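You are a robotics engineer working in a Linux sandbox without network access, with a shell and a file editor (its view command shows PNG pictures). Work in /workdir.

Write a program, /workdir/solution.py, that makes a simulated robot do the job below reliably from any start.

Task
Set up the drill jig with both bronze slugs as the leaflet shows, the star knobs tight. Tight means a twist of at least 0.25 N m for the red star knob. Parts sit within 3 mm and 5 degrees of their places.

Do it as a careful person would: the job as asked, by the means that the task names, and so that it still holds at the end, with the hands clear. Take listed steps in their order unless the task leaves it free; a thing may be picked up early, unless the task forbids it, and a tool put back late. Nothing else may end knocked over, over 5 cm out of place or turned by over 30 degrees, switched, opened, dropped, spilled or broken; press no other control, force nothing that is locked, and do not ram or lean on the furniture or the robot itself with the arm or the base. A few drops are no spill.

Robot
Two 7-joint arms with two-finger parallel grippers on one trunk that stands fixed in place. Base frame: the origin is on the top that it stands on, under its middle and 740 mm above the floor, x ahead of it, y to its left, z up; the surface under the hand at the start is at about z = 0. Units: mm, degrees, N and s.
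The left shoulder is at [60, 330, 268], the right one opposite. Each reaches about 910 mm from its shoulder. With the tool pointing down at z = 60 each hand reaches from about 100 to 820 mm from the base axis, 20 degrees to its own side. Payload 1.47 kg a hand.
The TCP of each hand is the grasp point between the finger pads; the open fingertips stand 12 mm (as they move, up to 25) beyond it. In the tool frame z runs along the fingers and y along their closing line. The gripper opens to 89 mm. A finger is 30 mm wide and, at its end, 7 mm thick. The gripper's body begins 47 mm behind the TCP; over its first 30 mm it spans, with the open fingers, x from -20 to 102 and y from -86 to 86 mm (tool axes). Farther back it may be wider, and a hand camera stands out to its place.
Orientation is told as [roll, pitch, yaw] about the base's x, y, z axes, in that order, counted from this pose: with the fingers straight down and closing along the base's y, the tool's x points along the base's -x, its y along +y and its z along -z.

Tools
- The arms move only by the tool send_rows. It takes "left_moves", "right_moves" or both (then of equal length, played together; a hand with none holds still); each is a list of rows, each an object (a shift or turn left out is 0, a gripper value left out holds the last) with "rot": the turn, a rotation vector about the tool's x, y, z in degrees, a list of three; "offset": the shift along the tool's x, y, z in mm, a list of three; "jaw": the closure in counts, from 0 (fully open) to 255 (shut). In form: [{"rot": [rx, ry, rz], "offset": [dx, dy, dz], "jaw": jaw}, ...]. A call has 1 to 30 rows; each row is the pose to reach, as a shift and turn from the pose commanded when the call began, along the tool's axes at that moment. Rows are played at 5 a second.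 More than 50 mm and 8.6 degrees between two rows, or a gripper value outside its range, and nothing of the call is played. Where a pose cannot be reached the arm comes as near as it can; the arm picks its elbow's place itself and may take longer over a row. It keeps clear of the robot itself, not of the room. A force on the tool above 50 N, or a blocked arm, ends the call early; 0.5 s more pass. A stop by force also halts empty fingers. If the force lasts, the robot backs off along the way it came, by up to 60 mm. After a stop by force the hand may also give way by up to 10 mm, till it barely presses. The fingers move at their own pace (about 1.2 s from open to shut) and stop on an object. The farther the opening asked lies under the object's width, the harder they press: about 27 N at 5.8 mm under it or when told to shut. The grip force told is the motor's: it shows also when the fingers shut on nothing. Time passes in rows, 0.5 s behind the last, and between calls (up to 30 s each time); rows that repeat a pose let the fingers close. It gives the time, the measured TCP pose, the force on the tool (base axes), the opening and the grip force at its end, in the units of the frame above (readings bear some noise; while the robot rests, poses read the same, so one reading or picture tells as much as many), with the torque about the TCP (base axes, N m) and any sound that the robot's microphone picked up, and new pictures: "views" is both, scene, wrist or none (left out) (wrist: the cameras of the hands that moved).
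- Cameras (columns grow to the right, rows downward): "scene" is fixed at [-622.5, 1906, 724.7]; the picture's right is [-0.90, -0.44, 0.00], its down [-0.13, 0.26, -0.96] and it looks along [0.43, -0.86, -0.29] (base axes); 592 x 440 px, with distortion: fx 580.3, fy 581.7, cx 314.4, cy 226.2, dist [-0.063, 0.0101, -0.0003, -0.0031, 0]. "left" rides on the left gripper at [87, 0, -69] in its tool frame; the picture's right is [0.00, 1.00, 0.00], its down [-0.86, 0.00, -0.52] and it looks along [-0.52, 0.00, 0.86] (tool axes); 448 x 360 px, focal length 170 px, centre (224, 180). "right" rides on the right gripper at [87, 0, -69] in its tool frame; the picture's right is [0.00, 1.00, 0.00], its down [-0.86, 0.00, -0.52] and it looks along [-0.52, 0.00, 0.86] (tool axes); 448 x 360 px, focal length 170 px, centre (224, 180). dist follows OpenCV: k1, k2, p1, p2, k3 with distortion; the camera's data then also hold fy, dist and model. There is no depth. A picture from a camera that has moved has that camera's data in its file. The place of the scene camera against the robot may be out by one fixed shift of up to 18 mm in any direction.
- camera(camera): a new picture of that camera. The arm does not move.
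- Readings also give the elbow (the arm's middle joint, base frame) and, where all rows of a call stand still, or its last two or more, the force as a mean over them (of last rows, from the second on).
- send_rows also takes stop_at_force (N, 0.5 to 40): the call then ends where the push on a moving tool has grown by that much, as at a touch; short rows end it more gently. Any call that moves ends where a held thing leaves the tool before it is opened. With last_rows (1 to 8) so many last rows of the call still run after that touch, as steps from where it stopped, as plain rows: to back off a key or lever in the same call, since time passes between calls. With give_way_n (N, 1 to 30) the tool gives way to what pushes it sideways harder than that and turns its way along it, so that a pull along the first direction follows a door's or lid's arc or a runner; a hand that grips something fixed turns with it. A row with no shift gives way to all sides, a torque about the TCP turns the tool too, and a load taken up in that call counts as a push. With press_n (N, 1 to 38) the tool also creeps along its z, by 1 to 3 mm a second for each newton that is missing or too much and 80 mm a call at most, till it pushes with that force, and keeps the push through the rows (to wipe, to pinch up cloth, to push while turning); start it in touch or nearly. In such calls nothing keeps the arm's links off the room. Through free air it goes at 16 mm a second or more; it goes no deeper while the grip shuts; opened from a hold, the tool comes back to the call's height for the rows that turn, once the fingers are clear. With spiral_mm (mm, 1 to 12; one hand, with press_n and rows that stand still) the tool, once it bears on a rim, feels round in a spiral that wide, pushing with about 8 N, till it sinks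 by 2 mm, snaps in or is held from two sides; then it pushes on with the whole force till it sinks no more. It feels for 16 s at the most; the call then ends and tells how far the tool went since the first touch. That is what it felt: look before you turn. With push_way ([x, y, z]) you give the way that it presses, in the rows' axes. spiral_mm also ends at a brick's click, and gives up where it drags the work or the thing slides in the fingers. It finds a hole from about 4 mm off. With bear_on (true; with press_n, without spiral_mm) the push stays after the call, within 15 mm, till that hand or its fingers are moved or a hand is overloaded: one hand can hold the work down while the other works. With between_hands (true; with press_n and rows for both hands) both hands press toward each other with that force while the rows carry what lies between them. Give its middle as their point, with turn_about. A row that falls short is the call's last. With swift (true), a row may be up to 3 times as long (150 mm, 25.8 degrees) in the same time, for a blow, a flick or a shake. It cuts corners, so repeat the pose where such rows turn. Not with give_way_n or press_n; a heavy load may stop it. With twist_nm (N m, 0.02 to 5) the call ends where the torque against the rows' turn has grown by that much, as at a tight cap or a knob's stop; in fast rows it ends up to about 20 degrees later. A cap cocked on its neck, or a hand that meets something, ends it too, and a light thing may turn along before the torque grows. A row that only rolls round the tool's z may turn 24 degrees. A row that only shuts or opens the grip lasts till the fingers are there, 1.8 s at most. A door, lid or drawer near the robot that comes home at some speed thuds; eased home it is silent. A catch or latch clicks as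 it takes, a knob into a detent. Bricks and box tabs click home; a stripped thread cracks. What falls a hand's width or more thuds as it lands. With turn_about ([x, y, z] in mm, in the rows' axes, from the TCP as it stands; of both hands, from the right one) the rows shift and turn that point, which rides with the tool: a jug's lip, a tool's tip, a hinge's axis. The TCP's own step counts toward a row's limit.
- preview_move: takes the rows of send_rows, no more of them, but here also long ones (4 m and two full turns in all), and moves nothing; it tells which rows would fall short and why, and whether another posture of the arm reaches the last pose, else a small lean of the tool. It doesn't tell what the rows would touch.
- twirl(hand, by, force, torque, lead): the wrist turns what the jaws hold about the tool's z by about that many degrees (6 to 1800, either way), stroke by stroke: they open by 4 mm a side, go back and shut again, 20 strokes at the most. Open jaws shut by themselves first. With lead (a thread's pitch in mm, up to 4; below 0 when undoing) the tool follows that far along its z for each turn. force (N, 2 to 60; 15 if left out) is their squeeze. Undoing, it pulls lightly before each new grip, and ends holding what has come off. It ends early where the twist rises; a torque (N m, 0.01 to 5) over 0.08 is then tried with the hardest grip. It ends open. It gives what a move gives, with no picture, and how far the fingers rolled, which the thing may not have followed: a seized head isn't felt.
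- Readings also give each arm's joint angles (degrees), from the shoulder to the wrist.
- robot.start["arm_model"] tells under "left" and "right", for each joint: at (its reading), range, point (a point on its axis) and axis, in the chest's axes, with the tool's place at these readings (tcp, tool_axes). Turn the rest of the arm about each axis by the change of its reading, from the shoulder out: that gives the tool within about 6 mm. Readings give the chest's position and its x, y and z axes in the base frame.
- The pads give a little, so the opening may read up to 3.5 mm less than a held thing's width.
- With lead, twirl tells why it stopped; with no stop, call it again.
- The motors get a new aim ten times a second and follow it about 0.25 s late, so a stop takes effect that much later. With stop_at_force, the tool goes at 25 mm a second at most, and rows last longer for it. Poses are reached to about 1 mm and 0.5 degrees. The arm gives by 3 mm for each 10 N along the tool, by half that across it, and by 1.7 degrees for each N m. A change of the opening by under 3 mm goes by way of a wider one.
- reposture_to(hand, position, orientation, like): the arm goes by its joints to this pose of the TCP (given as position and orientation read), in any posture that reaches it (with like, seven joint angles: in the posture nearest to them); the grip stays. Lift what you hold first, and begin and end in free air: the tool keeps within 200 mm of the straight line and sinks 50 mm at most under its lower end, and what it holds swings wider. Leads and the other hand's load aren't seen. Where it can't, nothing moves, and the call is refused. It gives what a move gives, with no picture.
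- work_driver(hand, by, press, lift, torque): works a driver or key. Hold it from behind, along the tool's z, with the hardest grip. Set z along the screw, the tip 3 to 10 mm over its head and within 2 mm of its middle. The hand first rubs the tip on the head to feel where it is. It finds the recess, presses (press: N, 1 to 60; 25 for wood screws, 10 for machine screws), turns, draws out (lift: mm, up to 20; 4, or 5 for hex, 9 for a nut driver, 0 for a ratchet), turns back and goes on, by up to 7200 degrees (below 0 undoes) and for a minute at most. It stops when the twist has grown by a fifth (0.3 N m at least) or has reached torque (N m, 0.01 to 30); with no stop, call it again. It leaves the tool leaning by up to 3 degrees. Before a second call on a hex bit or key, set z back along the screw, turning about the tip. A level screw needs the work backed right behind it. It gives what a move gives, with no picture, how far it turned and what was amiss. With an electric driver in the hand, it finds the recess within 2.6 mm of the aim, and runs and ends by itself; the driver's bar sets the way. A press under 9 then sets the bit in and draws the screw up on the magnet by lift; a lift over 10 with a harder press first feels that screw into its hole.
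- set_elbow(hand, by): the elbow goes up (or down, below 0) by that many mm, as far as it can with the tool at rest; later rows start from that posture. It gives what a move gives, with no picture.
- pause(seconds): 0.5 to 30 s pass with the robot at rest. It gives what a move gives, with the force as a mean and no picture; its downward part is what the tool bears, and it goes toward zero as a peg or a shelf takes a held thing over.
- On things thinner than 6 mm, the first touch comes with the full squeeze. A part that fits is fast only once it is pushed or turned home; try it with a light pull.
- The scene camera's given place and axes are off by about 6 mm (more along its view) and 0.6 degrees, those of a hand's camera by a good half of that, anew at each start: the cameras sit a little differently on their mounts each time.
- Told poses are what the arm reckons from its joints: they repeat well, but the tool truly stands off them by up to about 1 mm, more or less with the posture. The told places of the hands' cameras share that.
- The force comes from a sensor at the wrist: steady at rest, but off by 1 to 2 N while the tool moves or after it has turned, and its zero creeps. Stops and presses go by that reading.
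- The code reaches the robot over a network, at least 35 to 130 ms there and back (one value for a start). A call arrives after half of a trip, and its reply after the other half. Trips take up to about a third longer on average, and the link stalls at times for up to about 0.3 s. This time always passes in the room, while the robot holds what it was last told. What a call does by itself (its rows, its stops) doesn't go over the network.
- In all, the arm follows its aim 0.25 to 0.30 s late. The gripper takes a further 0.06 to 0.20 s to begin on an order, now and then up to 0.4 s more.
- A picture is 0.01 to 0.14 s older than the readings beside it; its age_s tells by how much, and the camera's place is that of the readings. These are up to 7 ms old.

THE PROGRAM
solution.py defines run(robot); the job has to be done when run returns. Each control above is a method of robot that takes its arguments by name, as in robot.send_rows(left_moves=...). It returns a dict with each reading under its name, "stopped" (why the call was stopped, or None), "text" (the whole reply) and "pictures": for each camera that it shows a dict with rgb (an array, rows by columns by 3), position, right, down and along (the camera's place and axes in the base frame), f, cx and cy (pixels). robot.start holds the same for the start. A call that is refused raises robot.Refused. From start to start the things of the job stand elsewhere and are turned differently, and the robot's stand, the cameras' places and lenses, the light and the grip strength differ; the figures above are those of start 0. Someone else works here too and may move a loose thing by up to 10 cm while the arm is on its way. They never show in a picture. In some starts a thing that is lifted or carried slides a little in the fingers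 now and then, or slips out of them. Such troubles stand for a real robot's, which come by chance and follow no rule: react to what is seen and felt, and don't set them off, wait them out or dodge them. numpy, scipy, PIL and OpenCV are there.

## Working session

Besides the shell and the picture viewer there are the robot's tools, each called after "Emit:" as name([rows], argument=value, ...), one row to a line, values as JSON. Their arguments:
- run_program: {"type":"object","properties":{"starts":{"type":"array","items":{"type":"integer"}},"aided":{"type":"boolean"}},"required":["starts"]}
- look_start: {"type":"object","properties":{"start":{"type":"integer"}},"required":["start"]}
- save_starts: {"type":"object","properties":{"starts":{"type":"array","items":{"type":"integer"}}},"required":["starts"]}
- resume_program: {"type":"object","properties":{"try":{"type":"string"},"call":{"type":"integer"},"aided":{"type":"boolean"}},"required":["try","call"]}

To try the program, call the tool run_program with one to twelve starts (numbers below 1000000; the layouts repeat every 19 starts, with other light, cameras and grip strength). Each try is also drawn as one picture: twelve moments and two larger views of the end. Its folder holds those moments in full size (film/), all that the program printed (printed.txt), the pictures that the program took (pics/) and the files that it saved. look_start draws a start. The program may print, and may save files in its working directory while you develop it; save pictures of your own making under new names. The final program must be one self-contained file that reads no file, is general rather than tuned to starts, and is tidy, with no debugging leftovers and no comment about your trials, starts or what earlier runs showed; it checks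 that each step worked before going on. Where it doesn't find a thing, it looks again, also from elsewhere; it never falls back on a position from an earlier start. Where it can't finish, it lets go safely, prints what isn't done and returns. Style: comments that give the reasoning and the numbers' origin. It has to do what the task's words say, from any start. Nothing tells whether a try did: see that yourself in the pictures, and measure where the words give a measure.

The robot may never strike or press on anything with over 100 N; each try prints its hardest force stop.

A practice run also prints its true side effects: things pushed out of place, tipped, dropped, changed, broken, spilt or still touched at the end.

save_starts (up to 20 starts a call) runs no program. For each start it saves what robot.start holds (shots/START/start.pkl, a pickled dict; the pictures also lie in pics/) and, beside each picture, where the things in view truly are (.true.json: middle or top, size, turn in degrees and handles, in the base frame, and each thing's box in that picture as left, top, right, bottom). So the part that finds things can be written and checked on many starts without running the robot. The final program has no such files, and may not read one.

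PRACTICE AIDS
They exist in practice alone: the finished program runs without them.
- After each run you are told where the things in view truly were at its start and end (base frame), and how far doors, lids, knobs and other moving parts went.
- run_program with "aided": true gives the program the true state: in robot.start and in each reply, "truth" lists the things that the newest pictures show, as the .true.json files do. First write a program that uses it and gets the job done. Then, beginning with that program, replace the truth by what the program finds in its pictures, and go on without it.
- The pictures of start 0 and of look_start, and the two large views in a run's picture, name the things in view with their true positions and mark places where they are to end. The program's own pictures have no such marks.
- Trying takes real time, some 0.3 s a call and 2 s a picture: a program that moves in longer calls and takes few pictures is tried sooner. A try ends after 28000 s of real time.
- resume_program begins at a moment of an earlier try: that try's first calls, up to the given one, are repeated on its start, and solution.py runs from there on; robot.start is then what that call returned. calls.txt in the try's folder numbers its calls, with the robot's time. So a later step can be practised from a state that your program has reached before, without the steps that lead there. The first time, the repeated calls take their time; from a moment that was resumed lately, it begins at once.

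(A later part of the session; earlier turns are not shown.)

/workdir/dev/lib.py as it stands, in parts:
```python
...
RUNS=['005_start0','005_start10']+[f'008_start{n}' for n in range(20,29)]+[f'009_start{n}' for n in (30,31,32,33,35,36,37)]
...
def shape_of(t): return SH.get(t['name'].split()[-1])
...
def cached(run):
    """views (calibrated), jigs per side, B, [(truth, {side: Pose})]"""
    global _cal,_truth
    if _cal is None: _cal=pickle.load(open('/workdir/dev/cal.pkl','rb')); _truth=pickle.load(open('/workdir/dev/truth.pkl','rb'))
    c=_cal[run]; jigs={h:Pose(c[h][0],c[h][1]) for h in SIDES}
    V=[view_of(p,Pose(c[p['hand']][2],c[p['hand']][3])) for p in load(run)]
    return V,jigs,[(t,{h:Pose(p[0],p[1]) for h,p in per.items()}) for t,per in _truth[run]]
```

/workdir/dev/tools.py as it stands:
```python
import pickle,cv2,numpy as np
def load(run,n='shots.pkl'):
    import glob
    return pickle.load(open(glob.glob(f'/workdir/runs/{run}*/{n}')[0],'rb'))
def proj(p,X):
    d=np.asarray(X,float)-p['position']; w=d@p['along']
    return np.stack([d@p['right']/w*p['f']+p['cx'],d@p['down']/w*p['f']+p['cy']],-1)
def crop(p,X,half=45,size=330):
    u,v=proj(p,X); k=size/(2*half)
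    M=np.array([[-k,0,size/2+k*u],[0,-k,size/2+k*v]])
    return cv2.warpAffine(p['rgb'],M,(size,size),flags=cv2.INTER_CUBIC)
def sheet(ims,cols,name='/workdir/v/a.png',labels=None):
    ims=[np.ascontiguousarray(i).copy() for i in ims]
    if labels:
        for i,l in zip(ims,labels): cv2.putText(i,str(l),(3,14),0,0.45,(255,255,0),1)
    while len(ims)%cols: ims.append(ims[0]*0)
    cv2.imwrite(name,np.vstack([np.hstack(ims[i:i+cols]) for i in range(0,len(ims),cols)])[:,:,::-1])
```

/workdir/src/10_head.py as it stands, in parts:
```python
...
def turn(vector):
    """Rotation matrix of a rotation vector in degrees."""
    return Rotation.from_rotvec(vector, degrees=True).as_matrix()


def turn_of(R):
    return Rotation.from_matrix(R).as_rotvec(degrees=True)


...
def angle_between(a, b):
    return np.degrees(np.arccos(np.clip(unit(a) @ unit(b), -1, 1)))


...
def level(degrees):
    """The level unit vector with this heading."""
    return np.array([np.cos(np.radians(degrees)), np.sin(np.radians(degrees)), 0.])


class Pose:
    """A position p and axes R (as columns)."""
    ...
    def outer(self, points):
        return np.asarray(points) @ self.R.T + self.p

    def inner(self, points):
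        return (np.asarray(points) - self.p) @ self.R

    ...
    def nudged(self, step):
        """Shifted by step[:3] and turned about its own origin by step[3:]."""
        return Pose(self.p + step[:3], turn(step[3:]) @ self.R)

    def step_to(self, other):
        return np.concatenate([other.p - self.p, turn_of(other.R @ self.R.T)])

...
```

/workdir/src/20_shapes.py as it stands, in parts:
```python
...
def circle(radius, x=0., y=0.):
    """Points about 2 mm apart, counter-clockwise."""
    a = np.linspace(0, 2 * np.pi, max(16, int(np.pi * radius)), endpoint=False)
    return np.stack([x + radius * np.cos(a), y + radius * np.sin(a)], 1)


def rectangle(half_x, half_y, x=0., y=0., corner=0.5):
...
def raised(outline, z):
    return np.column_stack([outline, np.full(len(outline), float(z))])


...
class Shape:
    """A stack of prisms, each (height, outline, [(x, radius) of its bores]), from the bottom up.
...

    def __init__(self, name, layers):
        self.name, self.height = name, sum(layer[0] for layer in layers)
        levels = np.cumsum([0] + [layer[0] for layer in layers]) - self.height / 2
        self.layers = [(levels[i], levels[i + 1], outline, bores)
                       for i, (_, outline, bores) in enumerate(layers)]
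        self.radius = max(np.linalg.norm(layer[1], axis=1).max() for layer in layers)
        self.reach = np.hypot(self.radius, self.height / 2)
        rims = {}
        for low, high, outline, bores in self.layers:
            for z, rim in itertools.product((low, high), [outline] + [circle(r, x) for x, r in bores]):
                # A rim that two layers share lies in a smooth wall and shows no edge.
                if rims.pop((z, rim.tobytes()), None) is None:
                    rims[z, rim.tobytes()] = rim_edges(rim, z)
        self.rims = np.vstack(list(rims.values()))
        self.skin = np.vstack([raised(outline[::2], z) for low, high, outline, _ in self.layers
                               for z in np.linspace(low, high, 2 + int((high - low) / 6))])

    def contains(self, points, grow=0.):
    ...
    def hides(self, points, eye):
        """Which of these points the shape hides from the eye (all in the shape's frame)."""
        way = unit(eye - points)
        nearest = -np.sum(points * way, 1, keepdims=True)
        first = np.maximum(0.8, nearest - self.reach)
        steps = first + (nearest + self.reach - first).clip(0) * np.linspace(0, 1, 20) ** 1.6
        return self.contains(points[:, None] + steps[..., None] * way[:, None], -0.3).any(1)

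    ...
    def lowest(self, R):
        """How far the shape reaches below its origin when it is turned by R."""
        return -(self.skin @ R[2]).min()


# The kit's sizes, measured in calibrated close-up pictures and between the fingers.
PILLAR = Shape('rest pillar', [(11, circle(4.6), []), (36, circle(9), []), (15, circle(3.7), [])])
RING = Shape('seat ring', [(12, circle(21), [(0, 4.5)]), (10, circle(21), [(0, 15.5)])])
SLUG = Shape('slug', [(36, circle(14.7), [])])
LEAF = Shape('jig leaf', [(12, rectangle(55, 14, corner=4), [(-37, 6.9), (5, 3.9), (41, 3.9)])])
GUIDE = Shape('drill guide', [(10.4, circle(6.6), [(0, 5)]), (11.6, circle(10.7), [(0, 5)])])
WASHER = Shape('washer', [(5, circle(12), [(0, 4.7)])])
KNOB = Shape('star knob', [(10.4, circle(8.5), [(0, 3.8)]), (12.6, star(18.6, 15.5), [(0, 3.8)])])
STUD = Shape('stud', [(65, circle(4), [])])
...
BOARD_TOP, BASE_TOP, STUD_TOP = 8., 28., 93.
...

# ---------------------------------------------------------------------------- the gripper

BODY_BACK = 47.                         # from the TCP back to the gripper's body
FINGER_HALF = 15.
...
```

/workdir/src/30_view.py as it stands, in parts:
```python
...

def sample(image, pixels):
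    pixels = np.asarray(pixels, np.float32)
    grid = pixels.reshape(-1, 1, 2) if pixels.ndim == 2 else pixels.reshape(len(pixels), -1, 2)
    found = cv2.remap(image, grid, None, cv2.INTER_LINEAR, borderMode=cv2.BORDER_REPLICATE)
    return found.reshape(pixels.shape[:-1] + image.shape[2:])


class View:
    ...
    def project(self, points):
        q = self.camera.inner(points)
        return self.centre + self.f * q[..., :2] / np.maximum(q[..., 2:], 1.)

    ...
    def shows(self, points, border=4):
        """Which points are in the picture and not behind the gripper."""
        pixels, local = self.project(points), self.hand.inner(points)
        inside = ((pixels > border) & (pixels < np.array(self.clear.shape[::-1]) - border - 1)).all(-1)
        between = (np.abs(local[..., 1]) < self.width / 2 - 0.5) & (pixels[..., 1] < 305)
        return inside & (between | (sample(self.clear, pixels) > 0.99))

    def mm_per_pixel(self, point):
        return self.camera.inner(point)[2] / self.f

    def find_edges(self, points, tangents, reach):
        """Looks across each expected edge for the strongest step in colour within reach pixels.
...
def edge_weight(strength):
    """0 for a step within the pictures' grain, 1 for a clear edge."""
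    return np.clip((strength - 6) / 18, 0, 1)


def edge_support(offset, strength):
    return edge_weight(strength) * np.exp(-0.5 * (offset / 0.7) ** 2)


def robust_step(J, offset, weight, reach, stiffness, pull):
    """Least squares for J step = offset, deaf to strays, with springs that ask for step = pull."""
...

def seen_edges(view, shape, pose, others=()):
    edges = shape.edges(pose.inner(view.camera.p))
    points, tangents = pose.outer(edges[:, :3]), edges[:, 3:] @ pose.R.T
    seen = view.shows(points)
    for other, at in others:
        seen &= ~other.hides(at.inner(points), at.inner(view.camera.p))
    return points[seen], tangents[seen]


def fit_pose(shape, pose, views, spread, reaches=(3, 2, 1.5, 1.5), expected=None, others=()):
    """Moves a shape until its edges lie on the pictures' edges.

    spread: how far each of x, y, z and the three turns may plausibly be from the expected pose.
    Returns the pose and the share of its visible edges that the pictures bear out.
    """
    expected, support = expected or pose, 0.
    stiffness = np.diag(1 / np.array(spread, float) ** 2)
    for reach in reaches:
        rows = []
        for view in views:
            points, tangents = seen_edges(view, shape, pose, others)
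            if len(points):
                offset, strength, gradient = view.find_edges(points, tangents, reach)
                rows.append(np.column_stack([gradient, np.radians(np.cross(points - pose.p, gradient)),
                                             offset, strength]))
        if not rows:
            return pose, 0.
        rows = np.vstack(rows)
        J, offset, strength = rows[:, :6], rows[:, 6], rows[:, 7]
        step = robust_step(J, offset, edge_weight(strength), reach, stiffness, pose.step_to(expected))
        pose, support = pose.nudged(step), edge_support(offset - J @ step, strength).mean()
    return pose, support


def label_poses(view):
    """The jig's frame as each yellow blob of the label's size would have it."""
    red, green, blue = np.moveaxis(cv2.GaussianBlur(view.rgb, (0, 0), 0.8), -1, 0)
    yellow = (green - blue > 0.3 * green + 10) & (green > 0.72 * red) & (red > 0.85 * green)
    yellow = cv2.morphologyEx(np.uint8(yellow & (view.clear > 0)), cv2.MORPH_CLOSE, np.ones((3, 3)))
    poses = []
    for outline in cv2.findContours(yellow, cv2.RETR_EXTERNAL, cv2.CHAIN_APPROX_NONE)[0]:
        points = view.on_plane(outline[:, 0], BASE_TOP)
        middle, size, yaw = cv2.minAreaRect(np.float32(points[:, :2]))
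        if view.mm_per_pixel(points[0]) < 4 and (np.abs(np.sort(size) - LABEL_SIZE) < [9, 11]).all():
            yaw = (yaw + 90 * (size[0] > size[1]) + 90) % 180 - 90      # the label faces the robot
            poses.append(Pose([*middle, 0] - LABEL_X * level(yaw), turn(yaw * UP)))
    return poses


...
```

View /workdir/v/a.png

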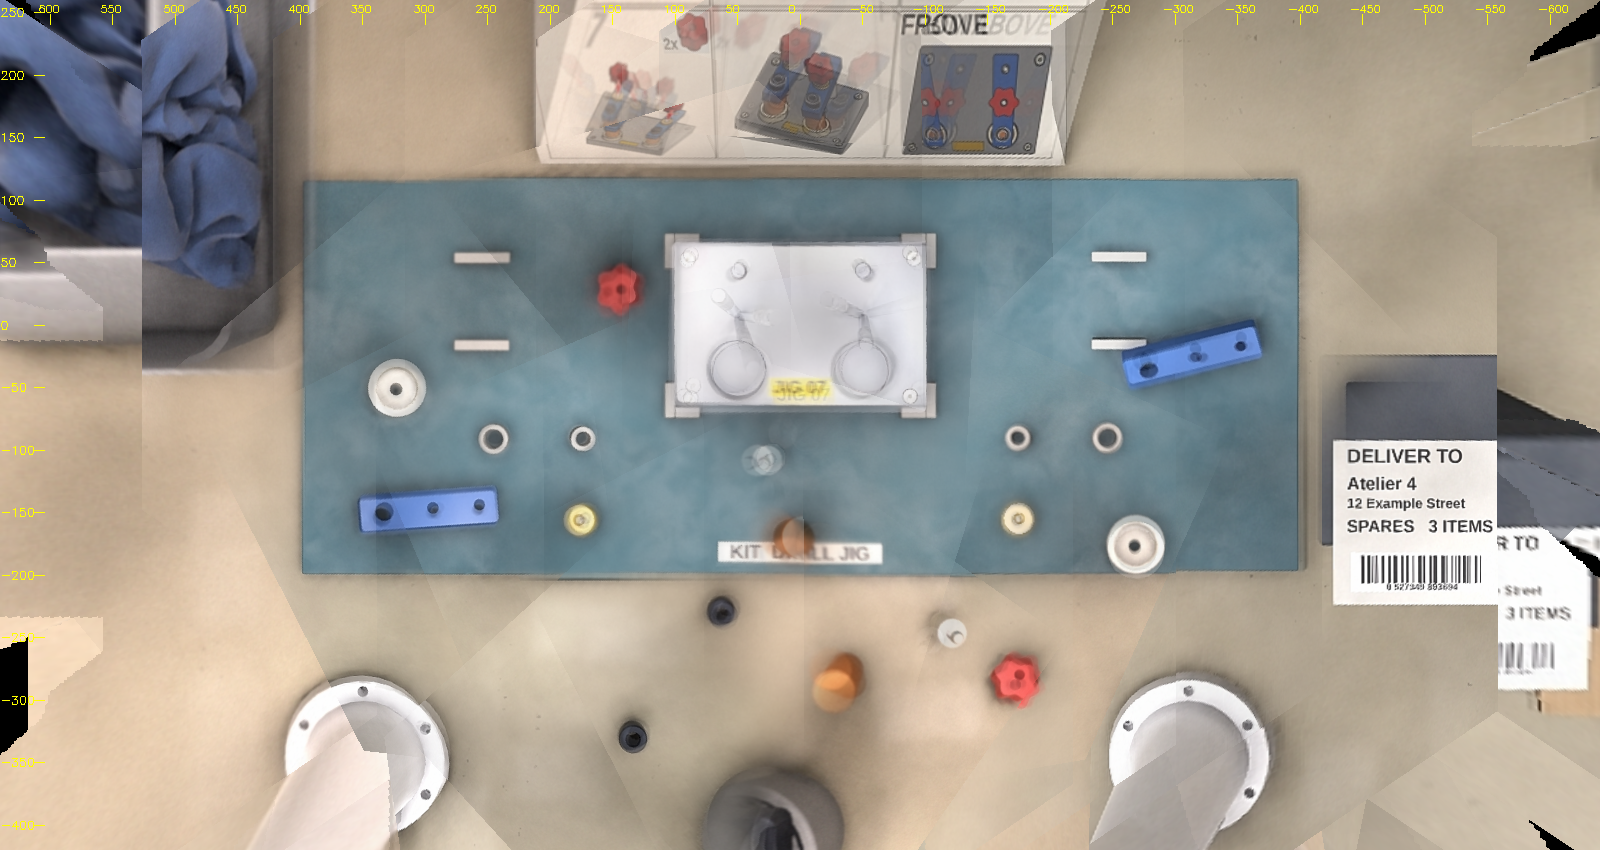

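```bash
cd /workdir; python3 - <<'E'
exec(open('/workdir/dev/lib.py').read())
V,jigs,T=cached('009_start33')
ims=[]
def dots(im,v,P,c,k=2):
    P=P[v.camera.inner(P)[:,2]>20]
    for q in v.project(P)*k+(k-1)/2: cv2.circle(im,(int(q[0]*8),int(q[1]*8)),8,c,-1,cv2.LINE_AA,3)
sel=[v for v in V if v.tag=='survey']
sc=lambda v:v.shows(jigs[v.side].outer([[131+z*.45,y,z] for y in(-210,210) for z in range(0,265,20)])).sum()
for v in sorted(sel,key=sc)[::-1][:4]:
    im=cv2.resize(np.uint8(v.rgb),None,fx=2,fy=2,interpolation=cv2.INTER_CUBIC); j=jigs[v.side]
    for a,c in((20,(255,0,0)),(25,(0,255,0)),(30,(0,0,255))):
        dots(im,v,j.outer([[131+z*np.tan(np.radians(a)),y,z] for y in(-210,210) for z in range(0,266,5)]),c)
    F=np.vstack([raised(o,z) for s in(-1,1) for o,z in((rectangle(4,22.5,55,255*s),15),(rectangle(4,22.5,-15,255*s),15),(circle(10,-90,175*s),20),(circle(11.5,-90,245*s),20),(rectangle(73,108),18))])
    dots(im,v,j.outer(F),(255,0,255))
    ims.append(im[:610])
sheet(ims,2)
E
```

```text
(no output)
```

View /workdir/v/a.png

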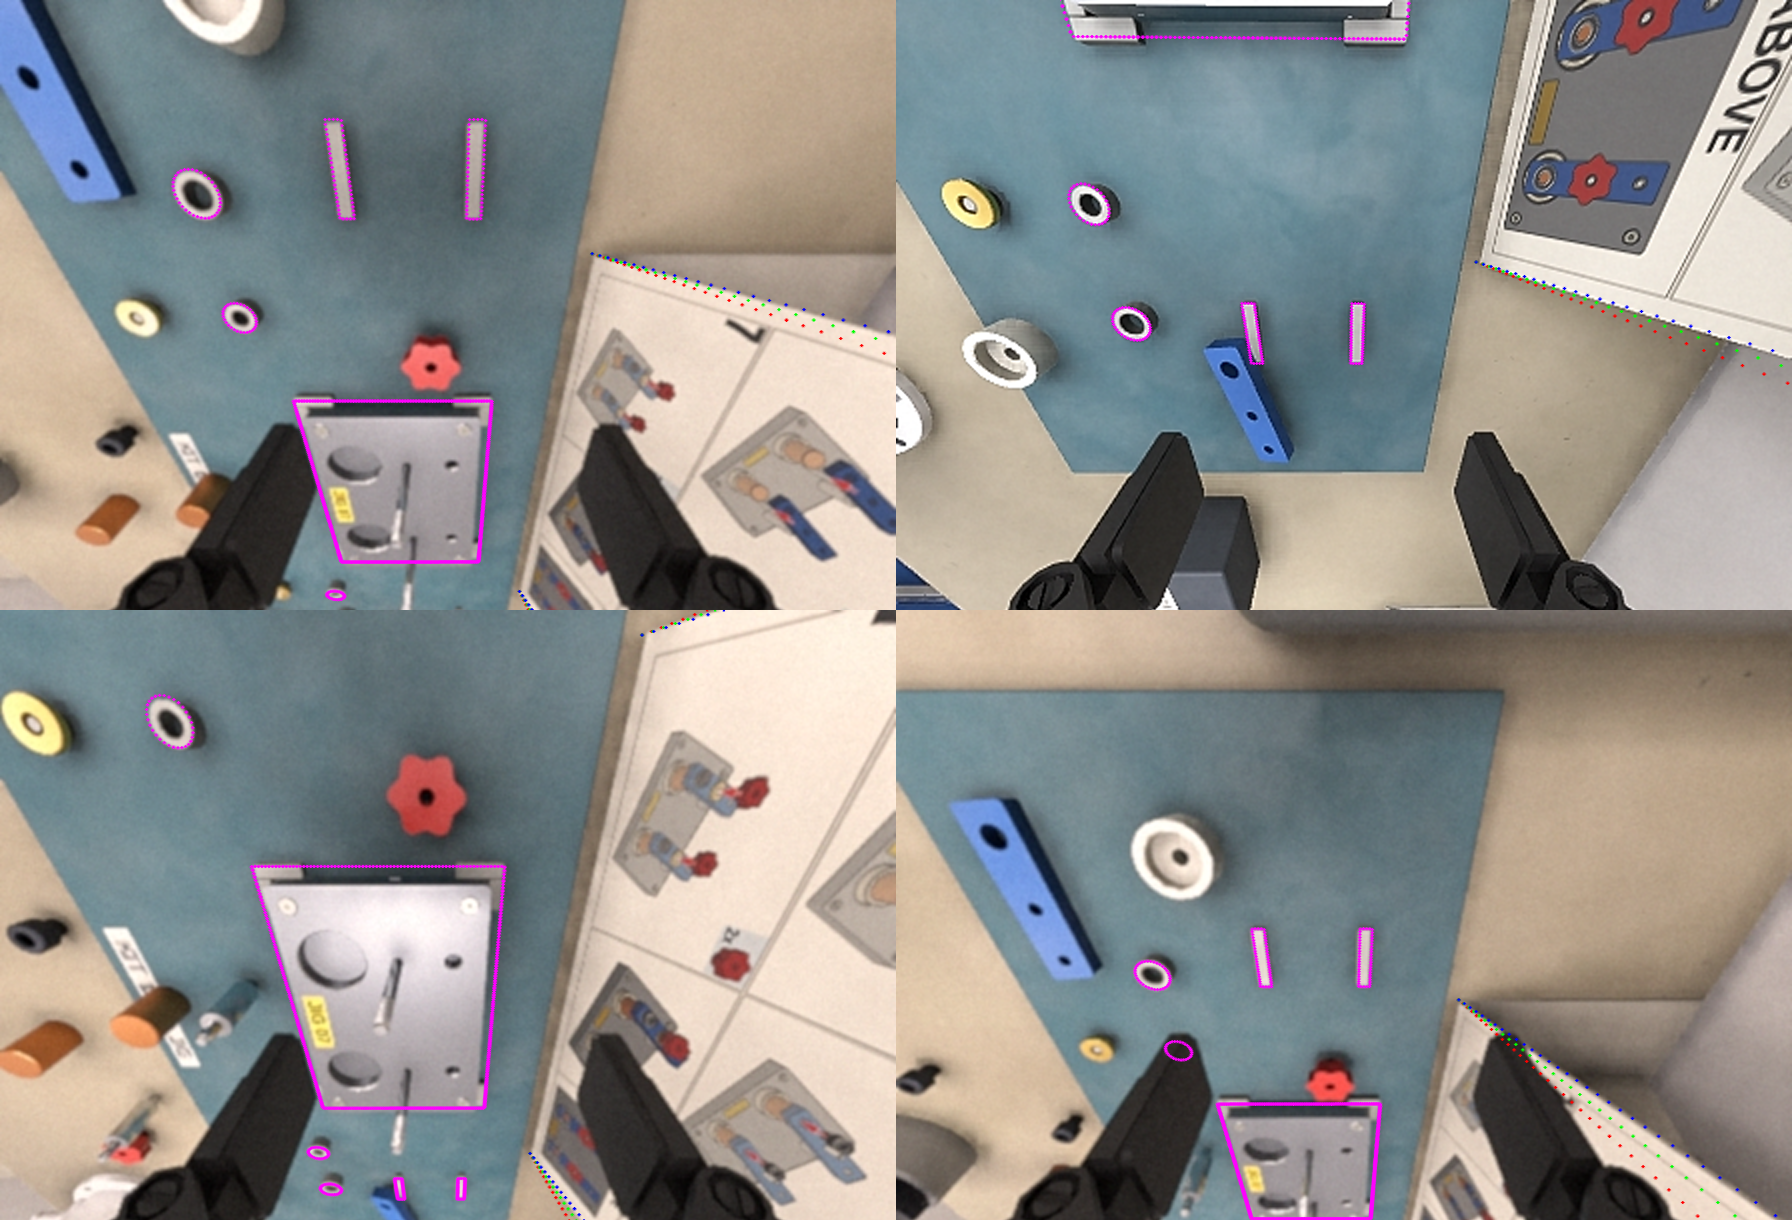

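```bash
cd /workdir
python3 - <<'E'
s=open('src/30_view.py').read()
a=s.index("def fit_pose"); b=s.index("def label_poses")
s=s[:a]+'''def fit_pose(shape, pose, views, spread, reaches=(3, 2, 1.5, 1.5), expected=None, others=()):
    """Moves a shape until its edges lie on the pictures' edges.

    spread: how far each of x, y, z and the three turns may plausibly be from the expected pose.
    others: shapes with their poses that may stand in the way.
    """
    expected, stiffness = expected or pose, np.diag(1 / np.array(spread, float) ** 2)
    support, seen_at = np.zeros(0), None
    for reach in reaches:
        if seen_at is None or np.linalg.norm(seen_at.step_to(pose)) > 3:
            seen_at, edges = pose, [seen_edges(view, shape, pose, others) for view in views]
        rows = []
        for view, local in zip(views, edges):
            if len(local):
                points = pose.outer(local[:, :3])
                offset, strength, gradient = view.find_edges(points, local[:, 3:] @ pose.R.T, reach)
                rows.append(np.column_stack([gradient, np.radians(np.cross(points - pose.p, gradient)),
                                             offset, strength]))
        if not rows:
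            break
        rows = np.vstack(rows)
        J, offset, strength = rows[:, :6], rows[:, 6], rows[:, 7]
        step = robust_step(J, offset, edge_weight(strength), reach, stiffness, pose.step_to(expected))
        pose, support = pose.nudged(step), edge_support(offset - J @ step, strength)
    return Fit(shape, pose, support)


'''+s[b:]
a=s.index("def seen_edges"); b=s.index("def fit_pose")
s=s[:a]+'''def seen_edges(view, shape, pose, others=()):
    edges = shape.edges(pose.inner(view.camera.p))
    points = pose.outer(edges[:, :3])
    seen = view.shows(points)
    for other, at in others:
        seen &= ~other.hides(at.inner(points), at.inner(view.camera.p))
    return edges[seen]


class Fit:
    """A shape's pose, and how well the pictures bear out its edges there."""

    def __init__(self, shape, pose, support):
        self.shape, self.pose = shape, pose
        self.support = support.sum() / max(len(support), 20)
        # Chance alone supports about a third of any outline; what exceeds that is explained.
        self.explained = (support - 0.33).sum()


'''+s[b:]
s=s.replace('''    def mm_per_pixel(self, point):''','''    def sort_colours(self, board_tint):
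        """Works out, for each pixel, how likely it is to show each material."""
        tint = tints(cv2.GaussianBlur(self.rgb, (0, 0), 0.7)) - board_tint
        # The exposure changes from picture to picture; the board and the bench tell by how much.
        levels = [tint[(np.abs(tint[..., :2] - TINTS[ground][0][:2]) < 0.04).all(-1) & (self.clear > 0), 2]
                  - TINTS[ground][0][2] for ground in ('board', 'bench')]
        tint[..., 2] -= np.median(np.concatenate(levels + [[0.]]))
        odds = {name: (1 + (((tint - np.float32(mean)) / np.float32(spread)) ** 2).sum(-1) / 6) ** -4.5
                / np.prod(spread) for name, (mean, spread) in TINTS.items()}
        total = sum(odds.values())
        self.colours = {name: np.float32(odds[name] / total) for name in odds}

    def mm_per_pixel(self, point):''')
s=s.replace('''def sample(image, pixels):''','''# Each material's mean and spread of log red/green, log blue/green and log brightness, counted from
# the kit board's. Measured in hand-camera pictures; so counted, they hold under any colour cast.
TINTS = {'board': ((0, 0, 0), (0.04, 0.025, 0.25)),
         'bench': ((0.28, -0.19, 0.33), (0.025, 0.02, 0.3)),
         'pale': ((0.22, -0.09, 0.3), (0.035, 0.035, 0.45)),
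         'black': ((0.17, 0.03, -1.1), (0.1, 0.07, 0.45)),
         'blue': ((-0.12, 0.35, 0), (0.12, 0.08, 0.5)),
         'bronze': ((0.56, -0.48, -0.3), (0.1, 0.11, 0.55)),
         'brass': ((0.32, -0.48, 0.25), (0.05, 0.12, 0.35)),
         'red': ((1.08, -0.1, -0.2), (0.25, 0.07, 0.5))}


def tints(rgb):
    red, green, blue = np.moveaxis(np.log(rgb + 8), -1, 0)
    return np.stack([red - green, blue - green, (red + green + blue) / 3], -1)


def sample(image, pixels):''')
s+='''

def board_tint(views, jig):
    """The board's colour in these views; the median ignores whatever lies on it."""
    points = jig.outer([[x, y, BOARD_TOP] for x in range(-180, 110, 10) for y in range(-250, 251, 10)
                        if x < -85 or abs(y) > 120])
    return np.median(np.vstack([tints(sample(view.rgb, view.project(points)))[view.shows(points)]
                                for view in views]), 0)
'''
open('src/30_view.py','w').write(s)

s=open('src/20_shapes.py').read()
s=s.replace('''    def __init__(self, name, layers):
        self.name, self.height = name, sum(layer[0] for layer in layers)''','''    def __init__(self, name, material, layers):
        self.name, self.material = name, material
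        self.height = sum(layer[0] for layer in layers)''')
for n,m in (('rest pillar','pale'),('seat ring','pale'),('slug','bronze'),('jig leaf','blue'),('drill guide','black'),('washer','brass'),('star knob','red'),('stud','pale')):
    s=s.replace(f"Shape('{n}', ",f"Shape('{n}', '{m}', ")
s=s.replace('''

# ---------------------------------------------------------------------------- the gripper''','''PEGS = [np.array([-155., y, 15.]) for y in (-175, 175)]     # where the washers are kept


def ground_height(points):
    """The height of bench, board or jig base under these points of the jig's frame."""
    x, y = points[..., 0], points[..., 1]
    return np.select([(np.abs(x) < 65) & (np.abs(y) < 100), (np.abs(x + 40) < 160) & (np.abs(y) < 400)],
                     [BASE_TOP, BOARD_TOP], 0.)


# ---------------------------------------------------------------------------- the gripper''')
open('src/20_shapes.py','w').write(s)
E
cat > src/40_find.py <<'E'


# ---------------------------------------------------------------------------- finding parts

CELL = 2.5                              # mm, the grid that is searched


def tipped(tilt, step, spins=(0,), headings=360):
    return [turn(h * UP) @ turn([tilt, 0, 0]) @ turn(spin * UP)
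            for h in range(0, headings, step) for spin in spins]


# The ways in which each part can come to rest. A knob that tips lies on its hub and two lobes.
RESTS = {PILLAR: [tipped(0, 360), tipped(90, 15)],
         RING: [tipped(0, 360), tipped(180, 360), tipped(90, 20)],
         SLUG: [tipped(0, 360), tipped(90, 20, headings=180)],
         LEAF: [tipped(0, 10), tipped(90, 10)],
         GUIDE: [tipped(0, 360), tipped(180, 360), tipped(90, 24)],
         WASHER: [tipped(0, 360)],
         KNOB: [tipped(0, 20, headings=60), tipped(180, 20, headings=60), tipped(57, 24)]}


def widest_level(shape, R):
    """How far above its origin a shape that is turned by R shows its widest, topmost section."""
    if abs(R[2, 2]) < 0.9:
        return 0.
    skin = shape.skin[np.linalg.norm(shape.skin[:, :2], axis=1) > shape.radius - 0.5]
    return (skin @ R[2]).max() - 0.5


def section_filter(shape, R):
    """Answers 1 to the shape's widest section, less where that colour goes on round it."""
    axis = np.arange(-1, 1.001, 1 / np.ceil((shape.reach + 10) / CELL)) * np.ceil((shape.reach + 10) / CELL) * CELL
    cells = np.stack(np.meshgrid(axis, axis, [widest_level(shape, R)], indexing='ij'), -1)[:, :, 0]
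    inside = ndimage.binary_fill_holes(shape.contains(cells @ R))
    gap = ndimage.distance_transform_edt(~inside) * CELL
    around = (gap > 3) & (gap < 10)
    return np.float32(inside / inside.sum() - 0.6 * around / around.sum())


def colour_map(views, material, points):
    """How surely the views agree that this material fills these points."""
    total, weights = 0., 1e-3
    for view in views:
        distance = np.linalg.norm(points - view.camera.p, axis=-1)
        weight = view.shows(points) * np.clip((450 - distance) / 250, 0, 1) ** 2
        total, weights = total + weight * sample(view.colours[material], view.project(points)), weights + weight
    return np.float32(total / np.maximum(weights, 0.2))


def nearest_views(views, point, count):
    views = [view for view in views if view.shows(point[None], 12)[0] and view.camera.inner(point)[2] > 30]
    return sorted(views, key=lambda view: np.linalg.norm(view.camera.p - point))[:count]


def guesses(shape, views, jig, low, high):
    """For each patch of the shape's colour between two corners, the poses that would suit it best."""
    cells = np.stack(np.meshgrid(np.arange(low[0], high[0], CELL), np.arange(low[1], high[1], CELL), [0.],
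                                 indexing='ij'), -1)[:, :, 0]
    cells[..., 2] = ground_height(jig.inner(cells))
    if shape is WASHER:
        for peg in jig.outer(PEGS):
            cells[np.linalg.norm(cells[..., :2] - peg[:2], axis=-1) < 18, 2] = peg[2]
    answers = []
    for rest in RESTS[shape]:
        colour = colour_map(views, shape.material, cells + (shape.lowest(rest[0]) + widest_level(shape, rest[0])) * UP)
        answers.append(np.array([cv2.filter2D(colour, -1, section_filter(shape, R)) for R in rest]))
    best = np.max([answer.max(0) for answer in answers], 0)
    peaks = np.argwhere((best > 0.2) & (best == ndimage.maximum_filter(best, 1 + 2 * int(shape.radius / CELL / 2))))
    for i, j in sorted(peaks, key=lambda peak: -best[tuple(peak)])[:10]:
        window, poses = np.s_[max(i - 3, 0):i + 4, max(j - 3, 0):j + 4], []
        for rest, answer in zip(RESTS[shape], answers):
            near = answer[(slice(None),) + window].reshape(len(rest), -1)
            # A small part's section says little about its heading; a long one's says much.
            for k in np.flatnonzero(near.max(1) > max(0.6 * best[i, j], 0.88 * near.max())):
                at = cells[window].reshape(-1, 3)[near[k].argmax()]
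                poses.append(Pose(at + shape.lowest(rest[k]) * UP, rest[k]))
        yield best[i, j], poses


def settle(shape, pose, views, others=()):
    """Fits a shape near this resting pose: level if that will do, else leaning on something."""
    best = fit_pose(shape, pose, views, [5, 5, 0.4, 0.3, 0.3, 20], others=others)
    if len(views) > 1:
        leans = [np.zeros(3)] if best.support > 0.72 else [np.zeros(3), *(12 * level(h) for h in range(0, 360, 90))]
        needed = best.explained + 0.2 * abs(best.explained) + 3
        for lean in leans:
            start = Pose(best.pose.p + 3 * UP, turn(lean) @ best.pose.R)
            fit = fit_pose(shape, start, views, [5, 5, 3, 8, 8, 20], (4, 3, 2, 1.5, 1.5), others=others)
            if fit.explained > needed:
                best, needed = fit, fit.explained
    return best


def find_parts(shape, views, jig, low, high, others=()):
    """The parts of this shape that lie loose between two corners, the surest first."""
    fits = []
    for colour, poses in guesses(shape, views, jig, low, high):
        near = nearest_views(views, poses[0].p, 4)
        if near:
            rough = [fit_pose(shape, pose, near, [5, 5, 1, 1, 1, 12], (4, 2.5, 1.5), others=others) for pose in poses]
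            k = int(np.argmax([fit.explained for fit in rough]))
            spin = turn(turn_of(rough[k].pose.R @ poses[k].R.T) * UP)
            fit = settle(shape, Pose([*rough[k].pose.p[:2], poses[k].p[2]], spin @ poses[k].R), near, others)
            fit.colour = colour; fit.n = len(poses)
            fits.append(fit)
    return fits
E
cat > dev/t_find.py <<'E'
exec(open('/workdir/dev/lib.py').read())
res=[]
for r in RUNS[int(sys.argv[1])::2]:
    V,jigs,T=cached(r); t0=time.time()
    for h in SIDES:
        jig=jigs[h]; tint=board_tint([v for v in V if v.side==h and v.tag=='cal'],jig)
        vs=[v for v in V if v.side==h and v.tag in('cal','survey')]
        for v in vs: v.sort_colours(tint)
        low=jig.p[:2]+[-400,-440]; high=jig.p[:2]+[220,440]
        if h=='left': low[1]=-60
        else: high[1]=60
        for sh in RESTS:
            fits=find_parts(sh,vs,jig,low,high)
            tr=[(t,per.get(h) or list(per.values())[0]) for t,per in T if shape_of(t) is sh]
            for f in fits:
                t,p=min(tr,key=lambda x:np.linalg.norm(x[1].p-f.pose.p))
                a=angle_between(p.axis,f.pose.axis); a=min(a,180-a) if sh in(SLUG,WASHER,LEAF) else a
                if sh is LEAF: a=max(a,angle_between(p.R[:,0],f.pose.R[:,0]))
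                res.append((r,h,sh.name,f.pose.p,f.pose.tilt,np.linalg.norm(p.p-f.pose.p),a,f.colour,f.support,f.explained,t['centre'],f.n,jig.inner(f.pose.p)))
    print(r,round(time.time()-t0,1),end='; ',flush=True)
pickle.dump(res,open(f'/workdir/v/find{sys.argv[1]}.pkl','wb'))
E
cat > dev/t_find2.py <<'E'
exec(open('/workdir/dev/lib.py').read())
res=sum([pickle.load(open(f'/workdir/v/find{i}.pkl','rb')) for i in(0,1)],[]); T=pickle.load(open('/workdir/dev/truth.pkl','rb'))
for sh in RESTS:
    good=[];
    for r in RUNS:
        for t,per in T[r]:
            if shape_of(t) is not sh: continue
            c=[x for x in res if x[0]==r and x[2]==sh.name and x[10]==t['centre'] and x[5]<15]
            if not c: print('  MISS',r,sh.name,t['centre'],t['tilt']); continue
            x=max(c,key=lambda x:x[8]); good.append(x[7:10])
            if x[5]>3.5 or x[6]>8: print('  OFF',r,sh.name,t['centre'],t['tilt'],np.array(x[4:10]))
    bad=sorted([x for x in res if x[2]==sh.name and x[5]>=15],key=lambda x:-x[8]*x[7]**.5)
    print(sh.name,'good min/10%/50%',*np.percentile(good,[0,10,50],axis=0),'nbad',len(bad))
    for x in bad[:4]: print('     bad',x[0],x[1],np.round(x[12]),round(x[4]),np.array(x[7:10]))
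E
export OMP_NUM_THREADS=1; (python3 dev/t_find.py 0 & python3 dev/t_find.py 1; wait); echo; python3 dev/t_find2.py
```

```text
005_start10 14.1; 005_start0 15.4; 008_start20 14.7; 008_start21 16.4; 008_start22 15.8; 008_start23 16.2; 008_start24 14.2; 008_start25 15.6; 008_start26 15.4; 008_start27 17.4; 008_start28 15.8; 009_start30 16.3; 009_start31 15.5; 009_start32 15.8; 009_start33 16.6; 009_start35 16.6; 009_start36 15.9; 009_start37 15.5; 
rest pillar good min/10%/50% [ 0.7   0.46 44.56] [ 0.75  0.51 81.34] [  0.82   0.65 150.31] nbad 315
     bad 009_start31 left [ 140. -116.    9.] 90 [ 0.67  0.51 42.41]
     bad 009_start36 left [-350.  243.    9.] 90 [ 0.67  0.49 60.87]
     bad 009_start32 left [-351.  245.    9.] 90 [ 0.67  0.48 56.39]
     bad 008_start27 left [-247.  409.   13.] 73 [ 0.66  0.48 49.48]
  OFF 009_start36 seat ring [520.0, -231.0, 19.0] 0 [179.86   0.53 179.58   0.56   0.75 225.78]
seat ring good min/10%/50% [  0.53   0.61 159.66] [  0.59   0.64 240.27] [  0.68   0.72 304.68] nbad 317
     bad 009_start31 left [ 194. -132.   37.] 64 [ 0.59  0.6  60.88]
     bad 009_start32 left [133. 127.  28.] 114 [  0.54   0.59 137.27]
     bad 009_start37 left [134. 138.  25.] 113 [  0.56   0.56 143.41]
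     bad 008_start23 left [-399.  -16.   30.] 76 [ 0.69  0.49 44.34]
  OFF 008_start21 slug [178.0, -22.0, 18.0] 0 [90.01  4.66 89.99  0.66  0.4  24.37]
slug good min/10%/50% [ 0.38  0.4  24.37] [  0.52   0.69 147.84] [  0.67   0.79 182.89] nbad 6
     bad 005_start10 left [-250.  -90.   19.] 64 [  0.41   0.25 -29.04]
     bad 005_start10 left [-187.  -50.   26.] 4 [ 0.23  0.32 -4.38]
     bad 009_start36 right [171.  31.  23.] 16 [  0.21   0.3  -13.24]
     bad 005_start10 right [172.  29.  27.] 19 [  0.21   0.29 -15.41]
  OFF 008_start26 jig leaf [391.0, 225.0, 18.0] 4 [  4.59   1.46  11.76   0.87   0.7  352.58]
  OFF 008_start28 jig leaf [203.0, 317.0, 12.0] 23 [ 22.41   0.91 179.89   0.87   0.75 422.51]
jig leaf good min/10%/50% [  0.75   0.62 310.97] [  0.78   0.73 416.81] [  0.83   0.83 498.65] nbad 25
     bad 009_start36 right [-129.   27.   21.] 87 [ 0.53  0.32 -6.04]
     bad 005_start0 right [ 189. -179.   28.] 78 [ 0.2   0.41 46.86]
     bad 008_start20 right [ 192. -121.   20.] 99 [ 0.2   0.4  49.56]
     bad 005_start10 right [ 214. -112.   17.] 92 [  0.37   0.28 -46.79]
  OFF 005_start10 drill guide [575.0, 298.0, 11.0] 90 [179.98   3.95  89.13   0.79   0.55  95.79]
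  OFF 008_start23 drill guide [179.0, -303.0, 19.0] 0 [70.72  5.14 70.67  0.77  0.47 45.64]
  OFF 009_start31 drill guide [174.0, 180.0, 19.0] 0 [179.99   0.97 179.96   0.75   0.45  52.44]
drill guide good min/10%/50% [ 0.61  0.45 45.64] [  0.67   0.61 103.67] [  0.77   0.73 137.3 ] nbad 309
     bad 008_start23 left [-390.   11.   14.] 69 [ 0.64  0.48 28.4 ]
     bad 009_start36 left [-90. 245.  18.] 177 [  0.35   0.65 145.68]
     bad 009_start36 left [-90. 245.  18.] 177 [  0.33   0.65 145.68]
     bad 009_start31 left [-384.  -56.   11.] 90 [ 0.54  0.5  16.83]
  MISS 009_start31 washer [205.0, -95.0, 18.0] 0
washer good min/10%/50% [ 0.23  0.62 96.61] [  0.25   0.66 108.29] [  0.53   0.75 139.44] nbad 104
     bad 009_start36 left [-53. -12.  31.] 30 [ 0.6   0.51 61.41]
     bad 005_start10 left [-54.  12.  31.] 35 [ 0.6   0.51 59.05]
     bad 008_start27 right [-54.  11.  30.] 29 [ 0.61  0.5  57.42]
     bad 009_start36 right [-54.  11.  29.] 28 [ 0.56  0.52 64.34]
star knob good min/10%/50% [  0.76   0.65 212.09] [  0.8    0.75 236.83] [  0.87   0.82 277.96] nbad 105
     bad 009_start33 right [ 172. -168.   19.] 43 [ 0.36  0.36 14.13]
     bad 005_start0 right [ 184. -109.   15.] 62 [  0.4    0.31 -12.38]
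     bad 005_start10 left [213. -47.  12.] 0 [ 0.32  0.33 -0.59]
     bad 005_start0 right [ 166. -179.   16.] 5 [0.3  0.33 1.36]
```

```bash
cd /workdir; python3 - <<'E'
exec(open('/workdir/dev/lib.py').read())
st=pickle.load(open('shots/0/start.pkl','rb'))
for h in SIDES:
    m=st['arm_model'][h]
    for k,v in m.items(): print(h,k,np.array(v).round(2).tolist())
print([k for k in st])
import os
print(os.listdir('runs/009_start33/film'))
f=sorted(glob.glob('runs/009_start33/film/*'))
print(cv2.imread(f[0]).shape)
ims=[cv2.imread(x)[...,::-1] for x in f[:12]]
sheet([ims[i] for i in (1,3,5,7,8,10)],3)
E
```

```text
left at [82.88, -42.12, -46.02, 121.07, -28.86, 90.82, -135.15]
left range [[-175.0, 175.0], [-116.0, 118.0], [-175.0, 175.0], [-3.0, 181.0], [-175.0, 175.0], [-95.0, 178.0], [-175.0, 175.0]]
left point [[60.0, 330.0, 0.0], [60.0, 330.0, 0.0], [35.6, 525.0, 217.4], [76.5, 502.9, 241.8], [345.0, 288.7, 315.2], [345.0, 288.7, 315.2], [399.0, 235.0, 218.3]]
left axis [[0.0, 0.0, -1.0], [0.99, 0.12, 0.0], [0.08, -0.67, -0.74], [0.62, 0.62, -0.48], [-0.71, 0.7, -0.02], [0.7, 0.71, 0.0], [-0.0, 0.0, 1.0]]Traceback (most recent call last):
  File "<stdin>", line 5, in <module>
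numpy._core._exceptions._UFuncOutputCastingError: Cannot cast ufunc 'multiply' output from dtype('float64') to dtype('bool') with casting rule 'same_kind'
```

View /workdir/v/a.png

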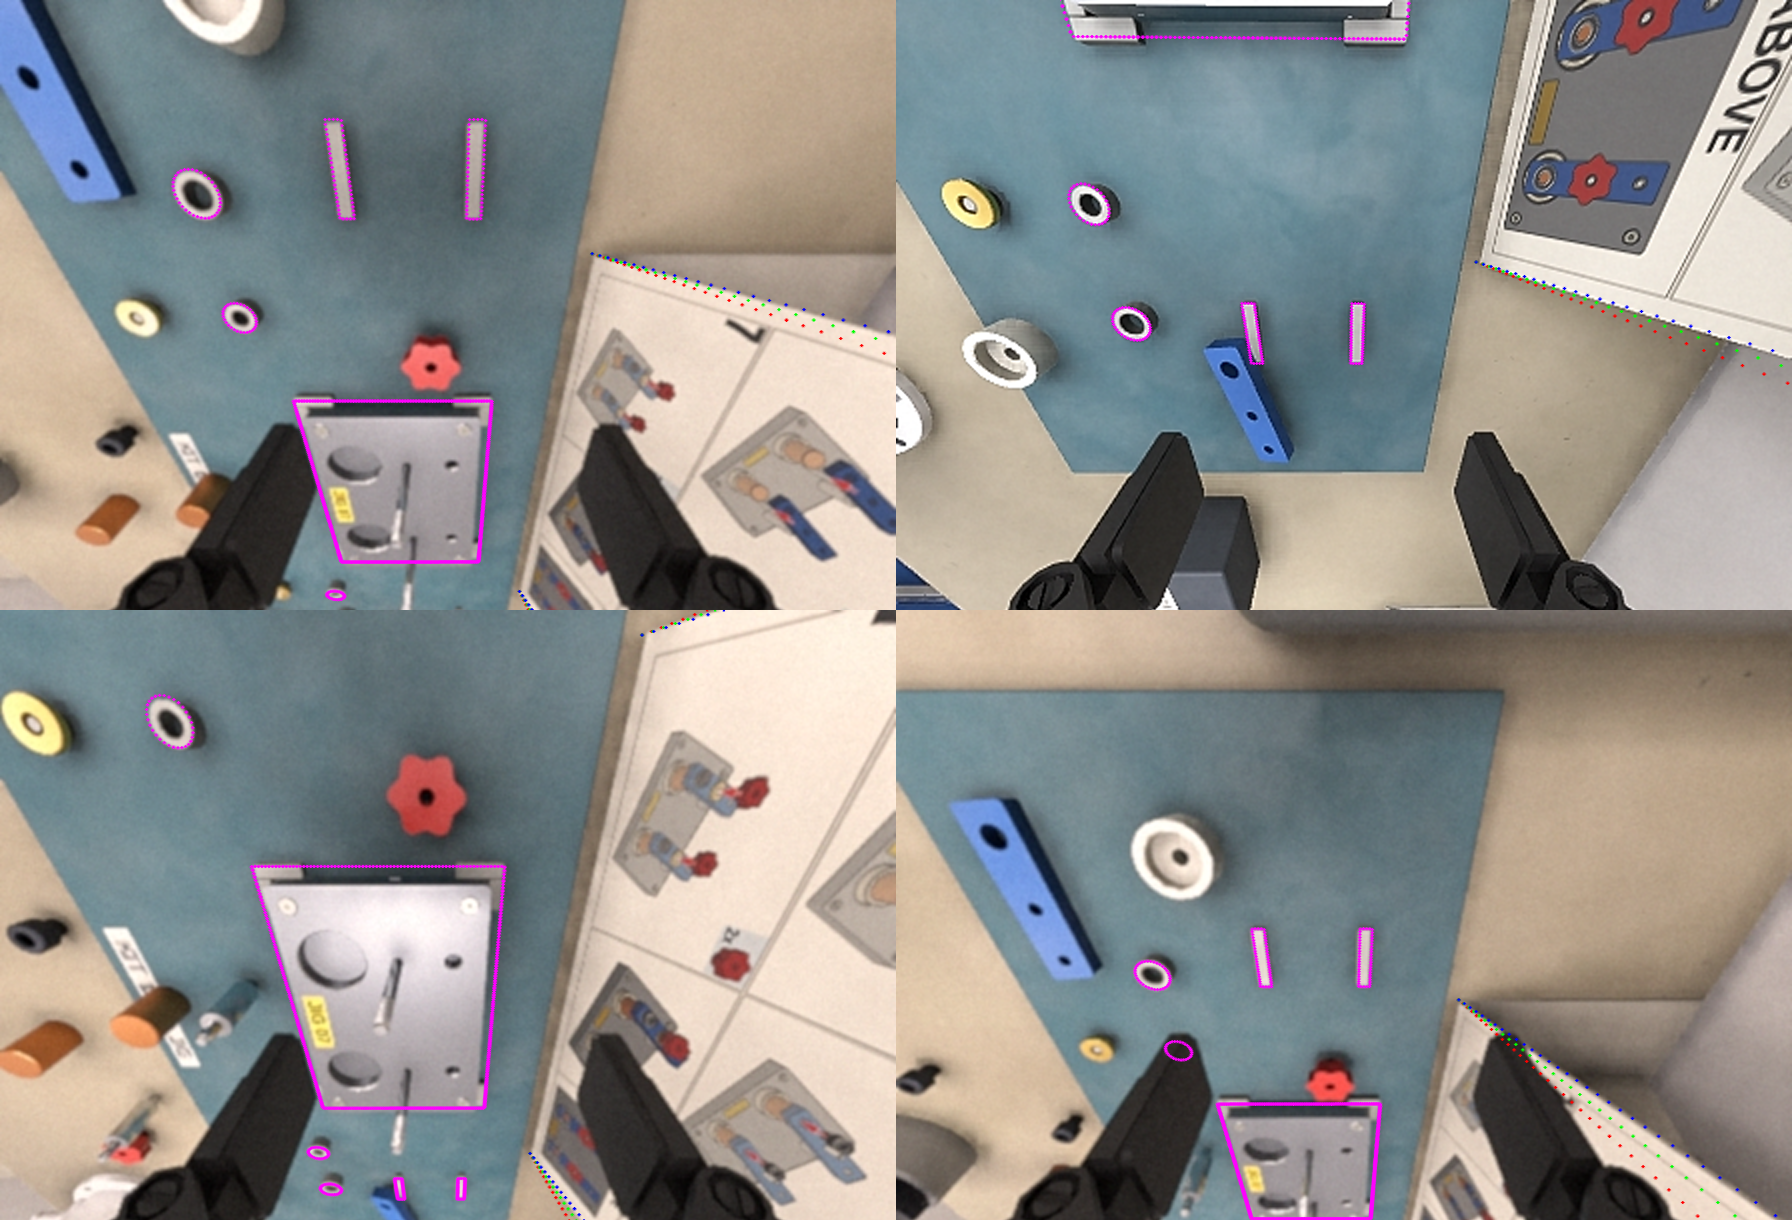

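```bash
cd /workdir; python3 - <<'E'
exec(open('/workdir/dev/lib.py').read())
st=pickle.load(open('shots/0/start.pkl','rb'))
print({k:v for k,v in st['arm_model']['left'].items() if k not in('at','range','point','axis')}); print(st['arm_model']['right'])
import os
f=sorted(glob.glob('runs/009_start33/film/*')); print(len(f),cv2.imread(f[0]).shape)
ims=[cv2.imread(x)[...,::-1] for x in f[:12]]
sheet([ims[i] for i in (1,5,7,10)],2)
E
```

```text
{'slides': [False, False, False, False, False, False, False], 'tcp': [399.2, 234.8, 68.5], 'tool_axes': [[-1.0, -0.0003, -0.0013], [-0.0003, 1.0, -0.0013], [0.0013, -0.0013, -1.0]]}
{'at': [37.7, -11.17, 1.41, 116.86, 0.27, 74.3, -140.98], 'range': [[-175.0, 175.0], [-116.0, 118.0], [-175.0, 175.0], [-3.0, 181.0], [-175.0, 175.0], [-95.0, 178.0], [-175.0, 175.0]], 'point': [[60.0, -330.0, 0.0], [60.0, -330.0, 0.0], [15.1, -364.7, 287.5], [55.0, -332.2, 297.7], [327.3, -111.2, 279.6], [327.3, -111.2, 279.6], [386.4, -63.4, 182.7]], 'axis': [[0.0, 0.0, 1.0], [-0.6115, 0.7912, 0.0], [-0.1533, -0.1185, 0.981], [-0.6304, 0.7762, -0.0048], [0.7481, 0.6059, -0.2704], [-0.6295, 0.777, -0.0003], [0.0003, -0.0001, -1.0]], 'slides': [False, False, False, False, False, False, False], 'tcp': [386.4, -63.4, 32.9], 'tool_axes': [[-1.0, 0.0002, -0.0003], [0.0002, 1.0, -0.0001], [0.0003, -0.0001, -1.0]]}
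12 (400, 640, 3)
```

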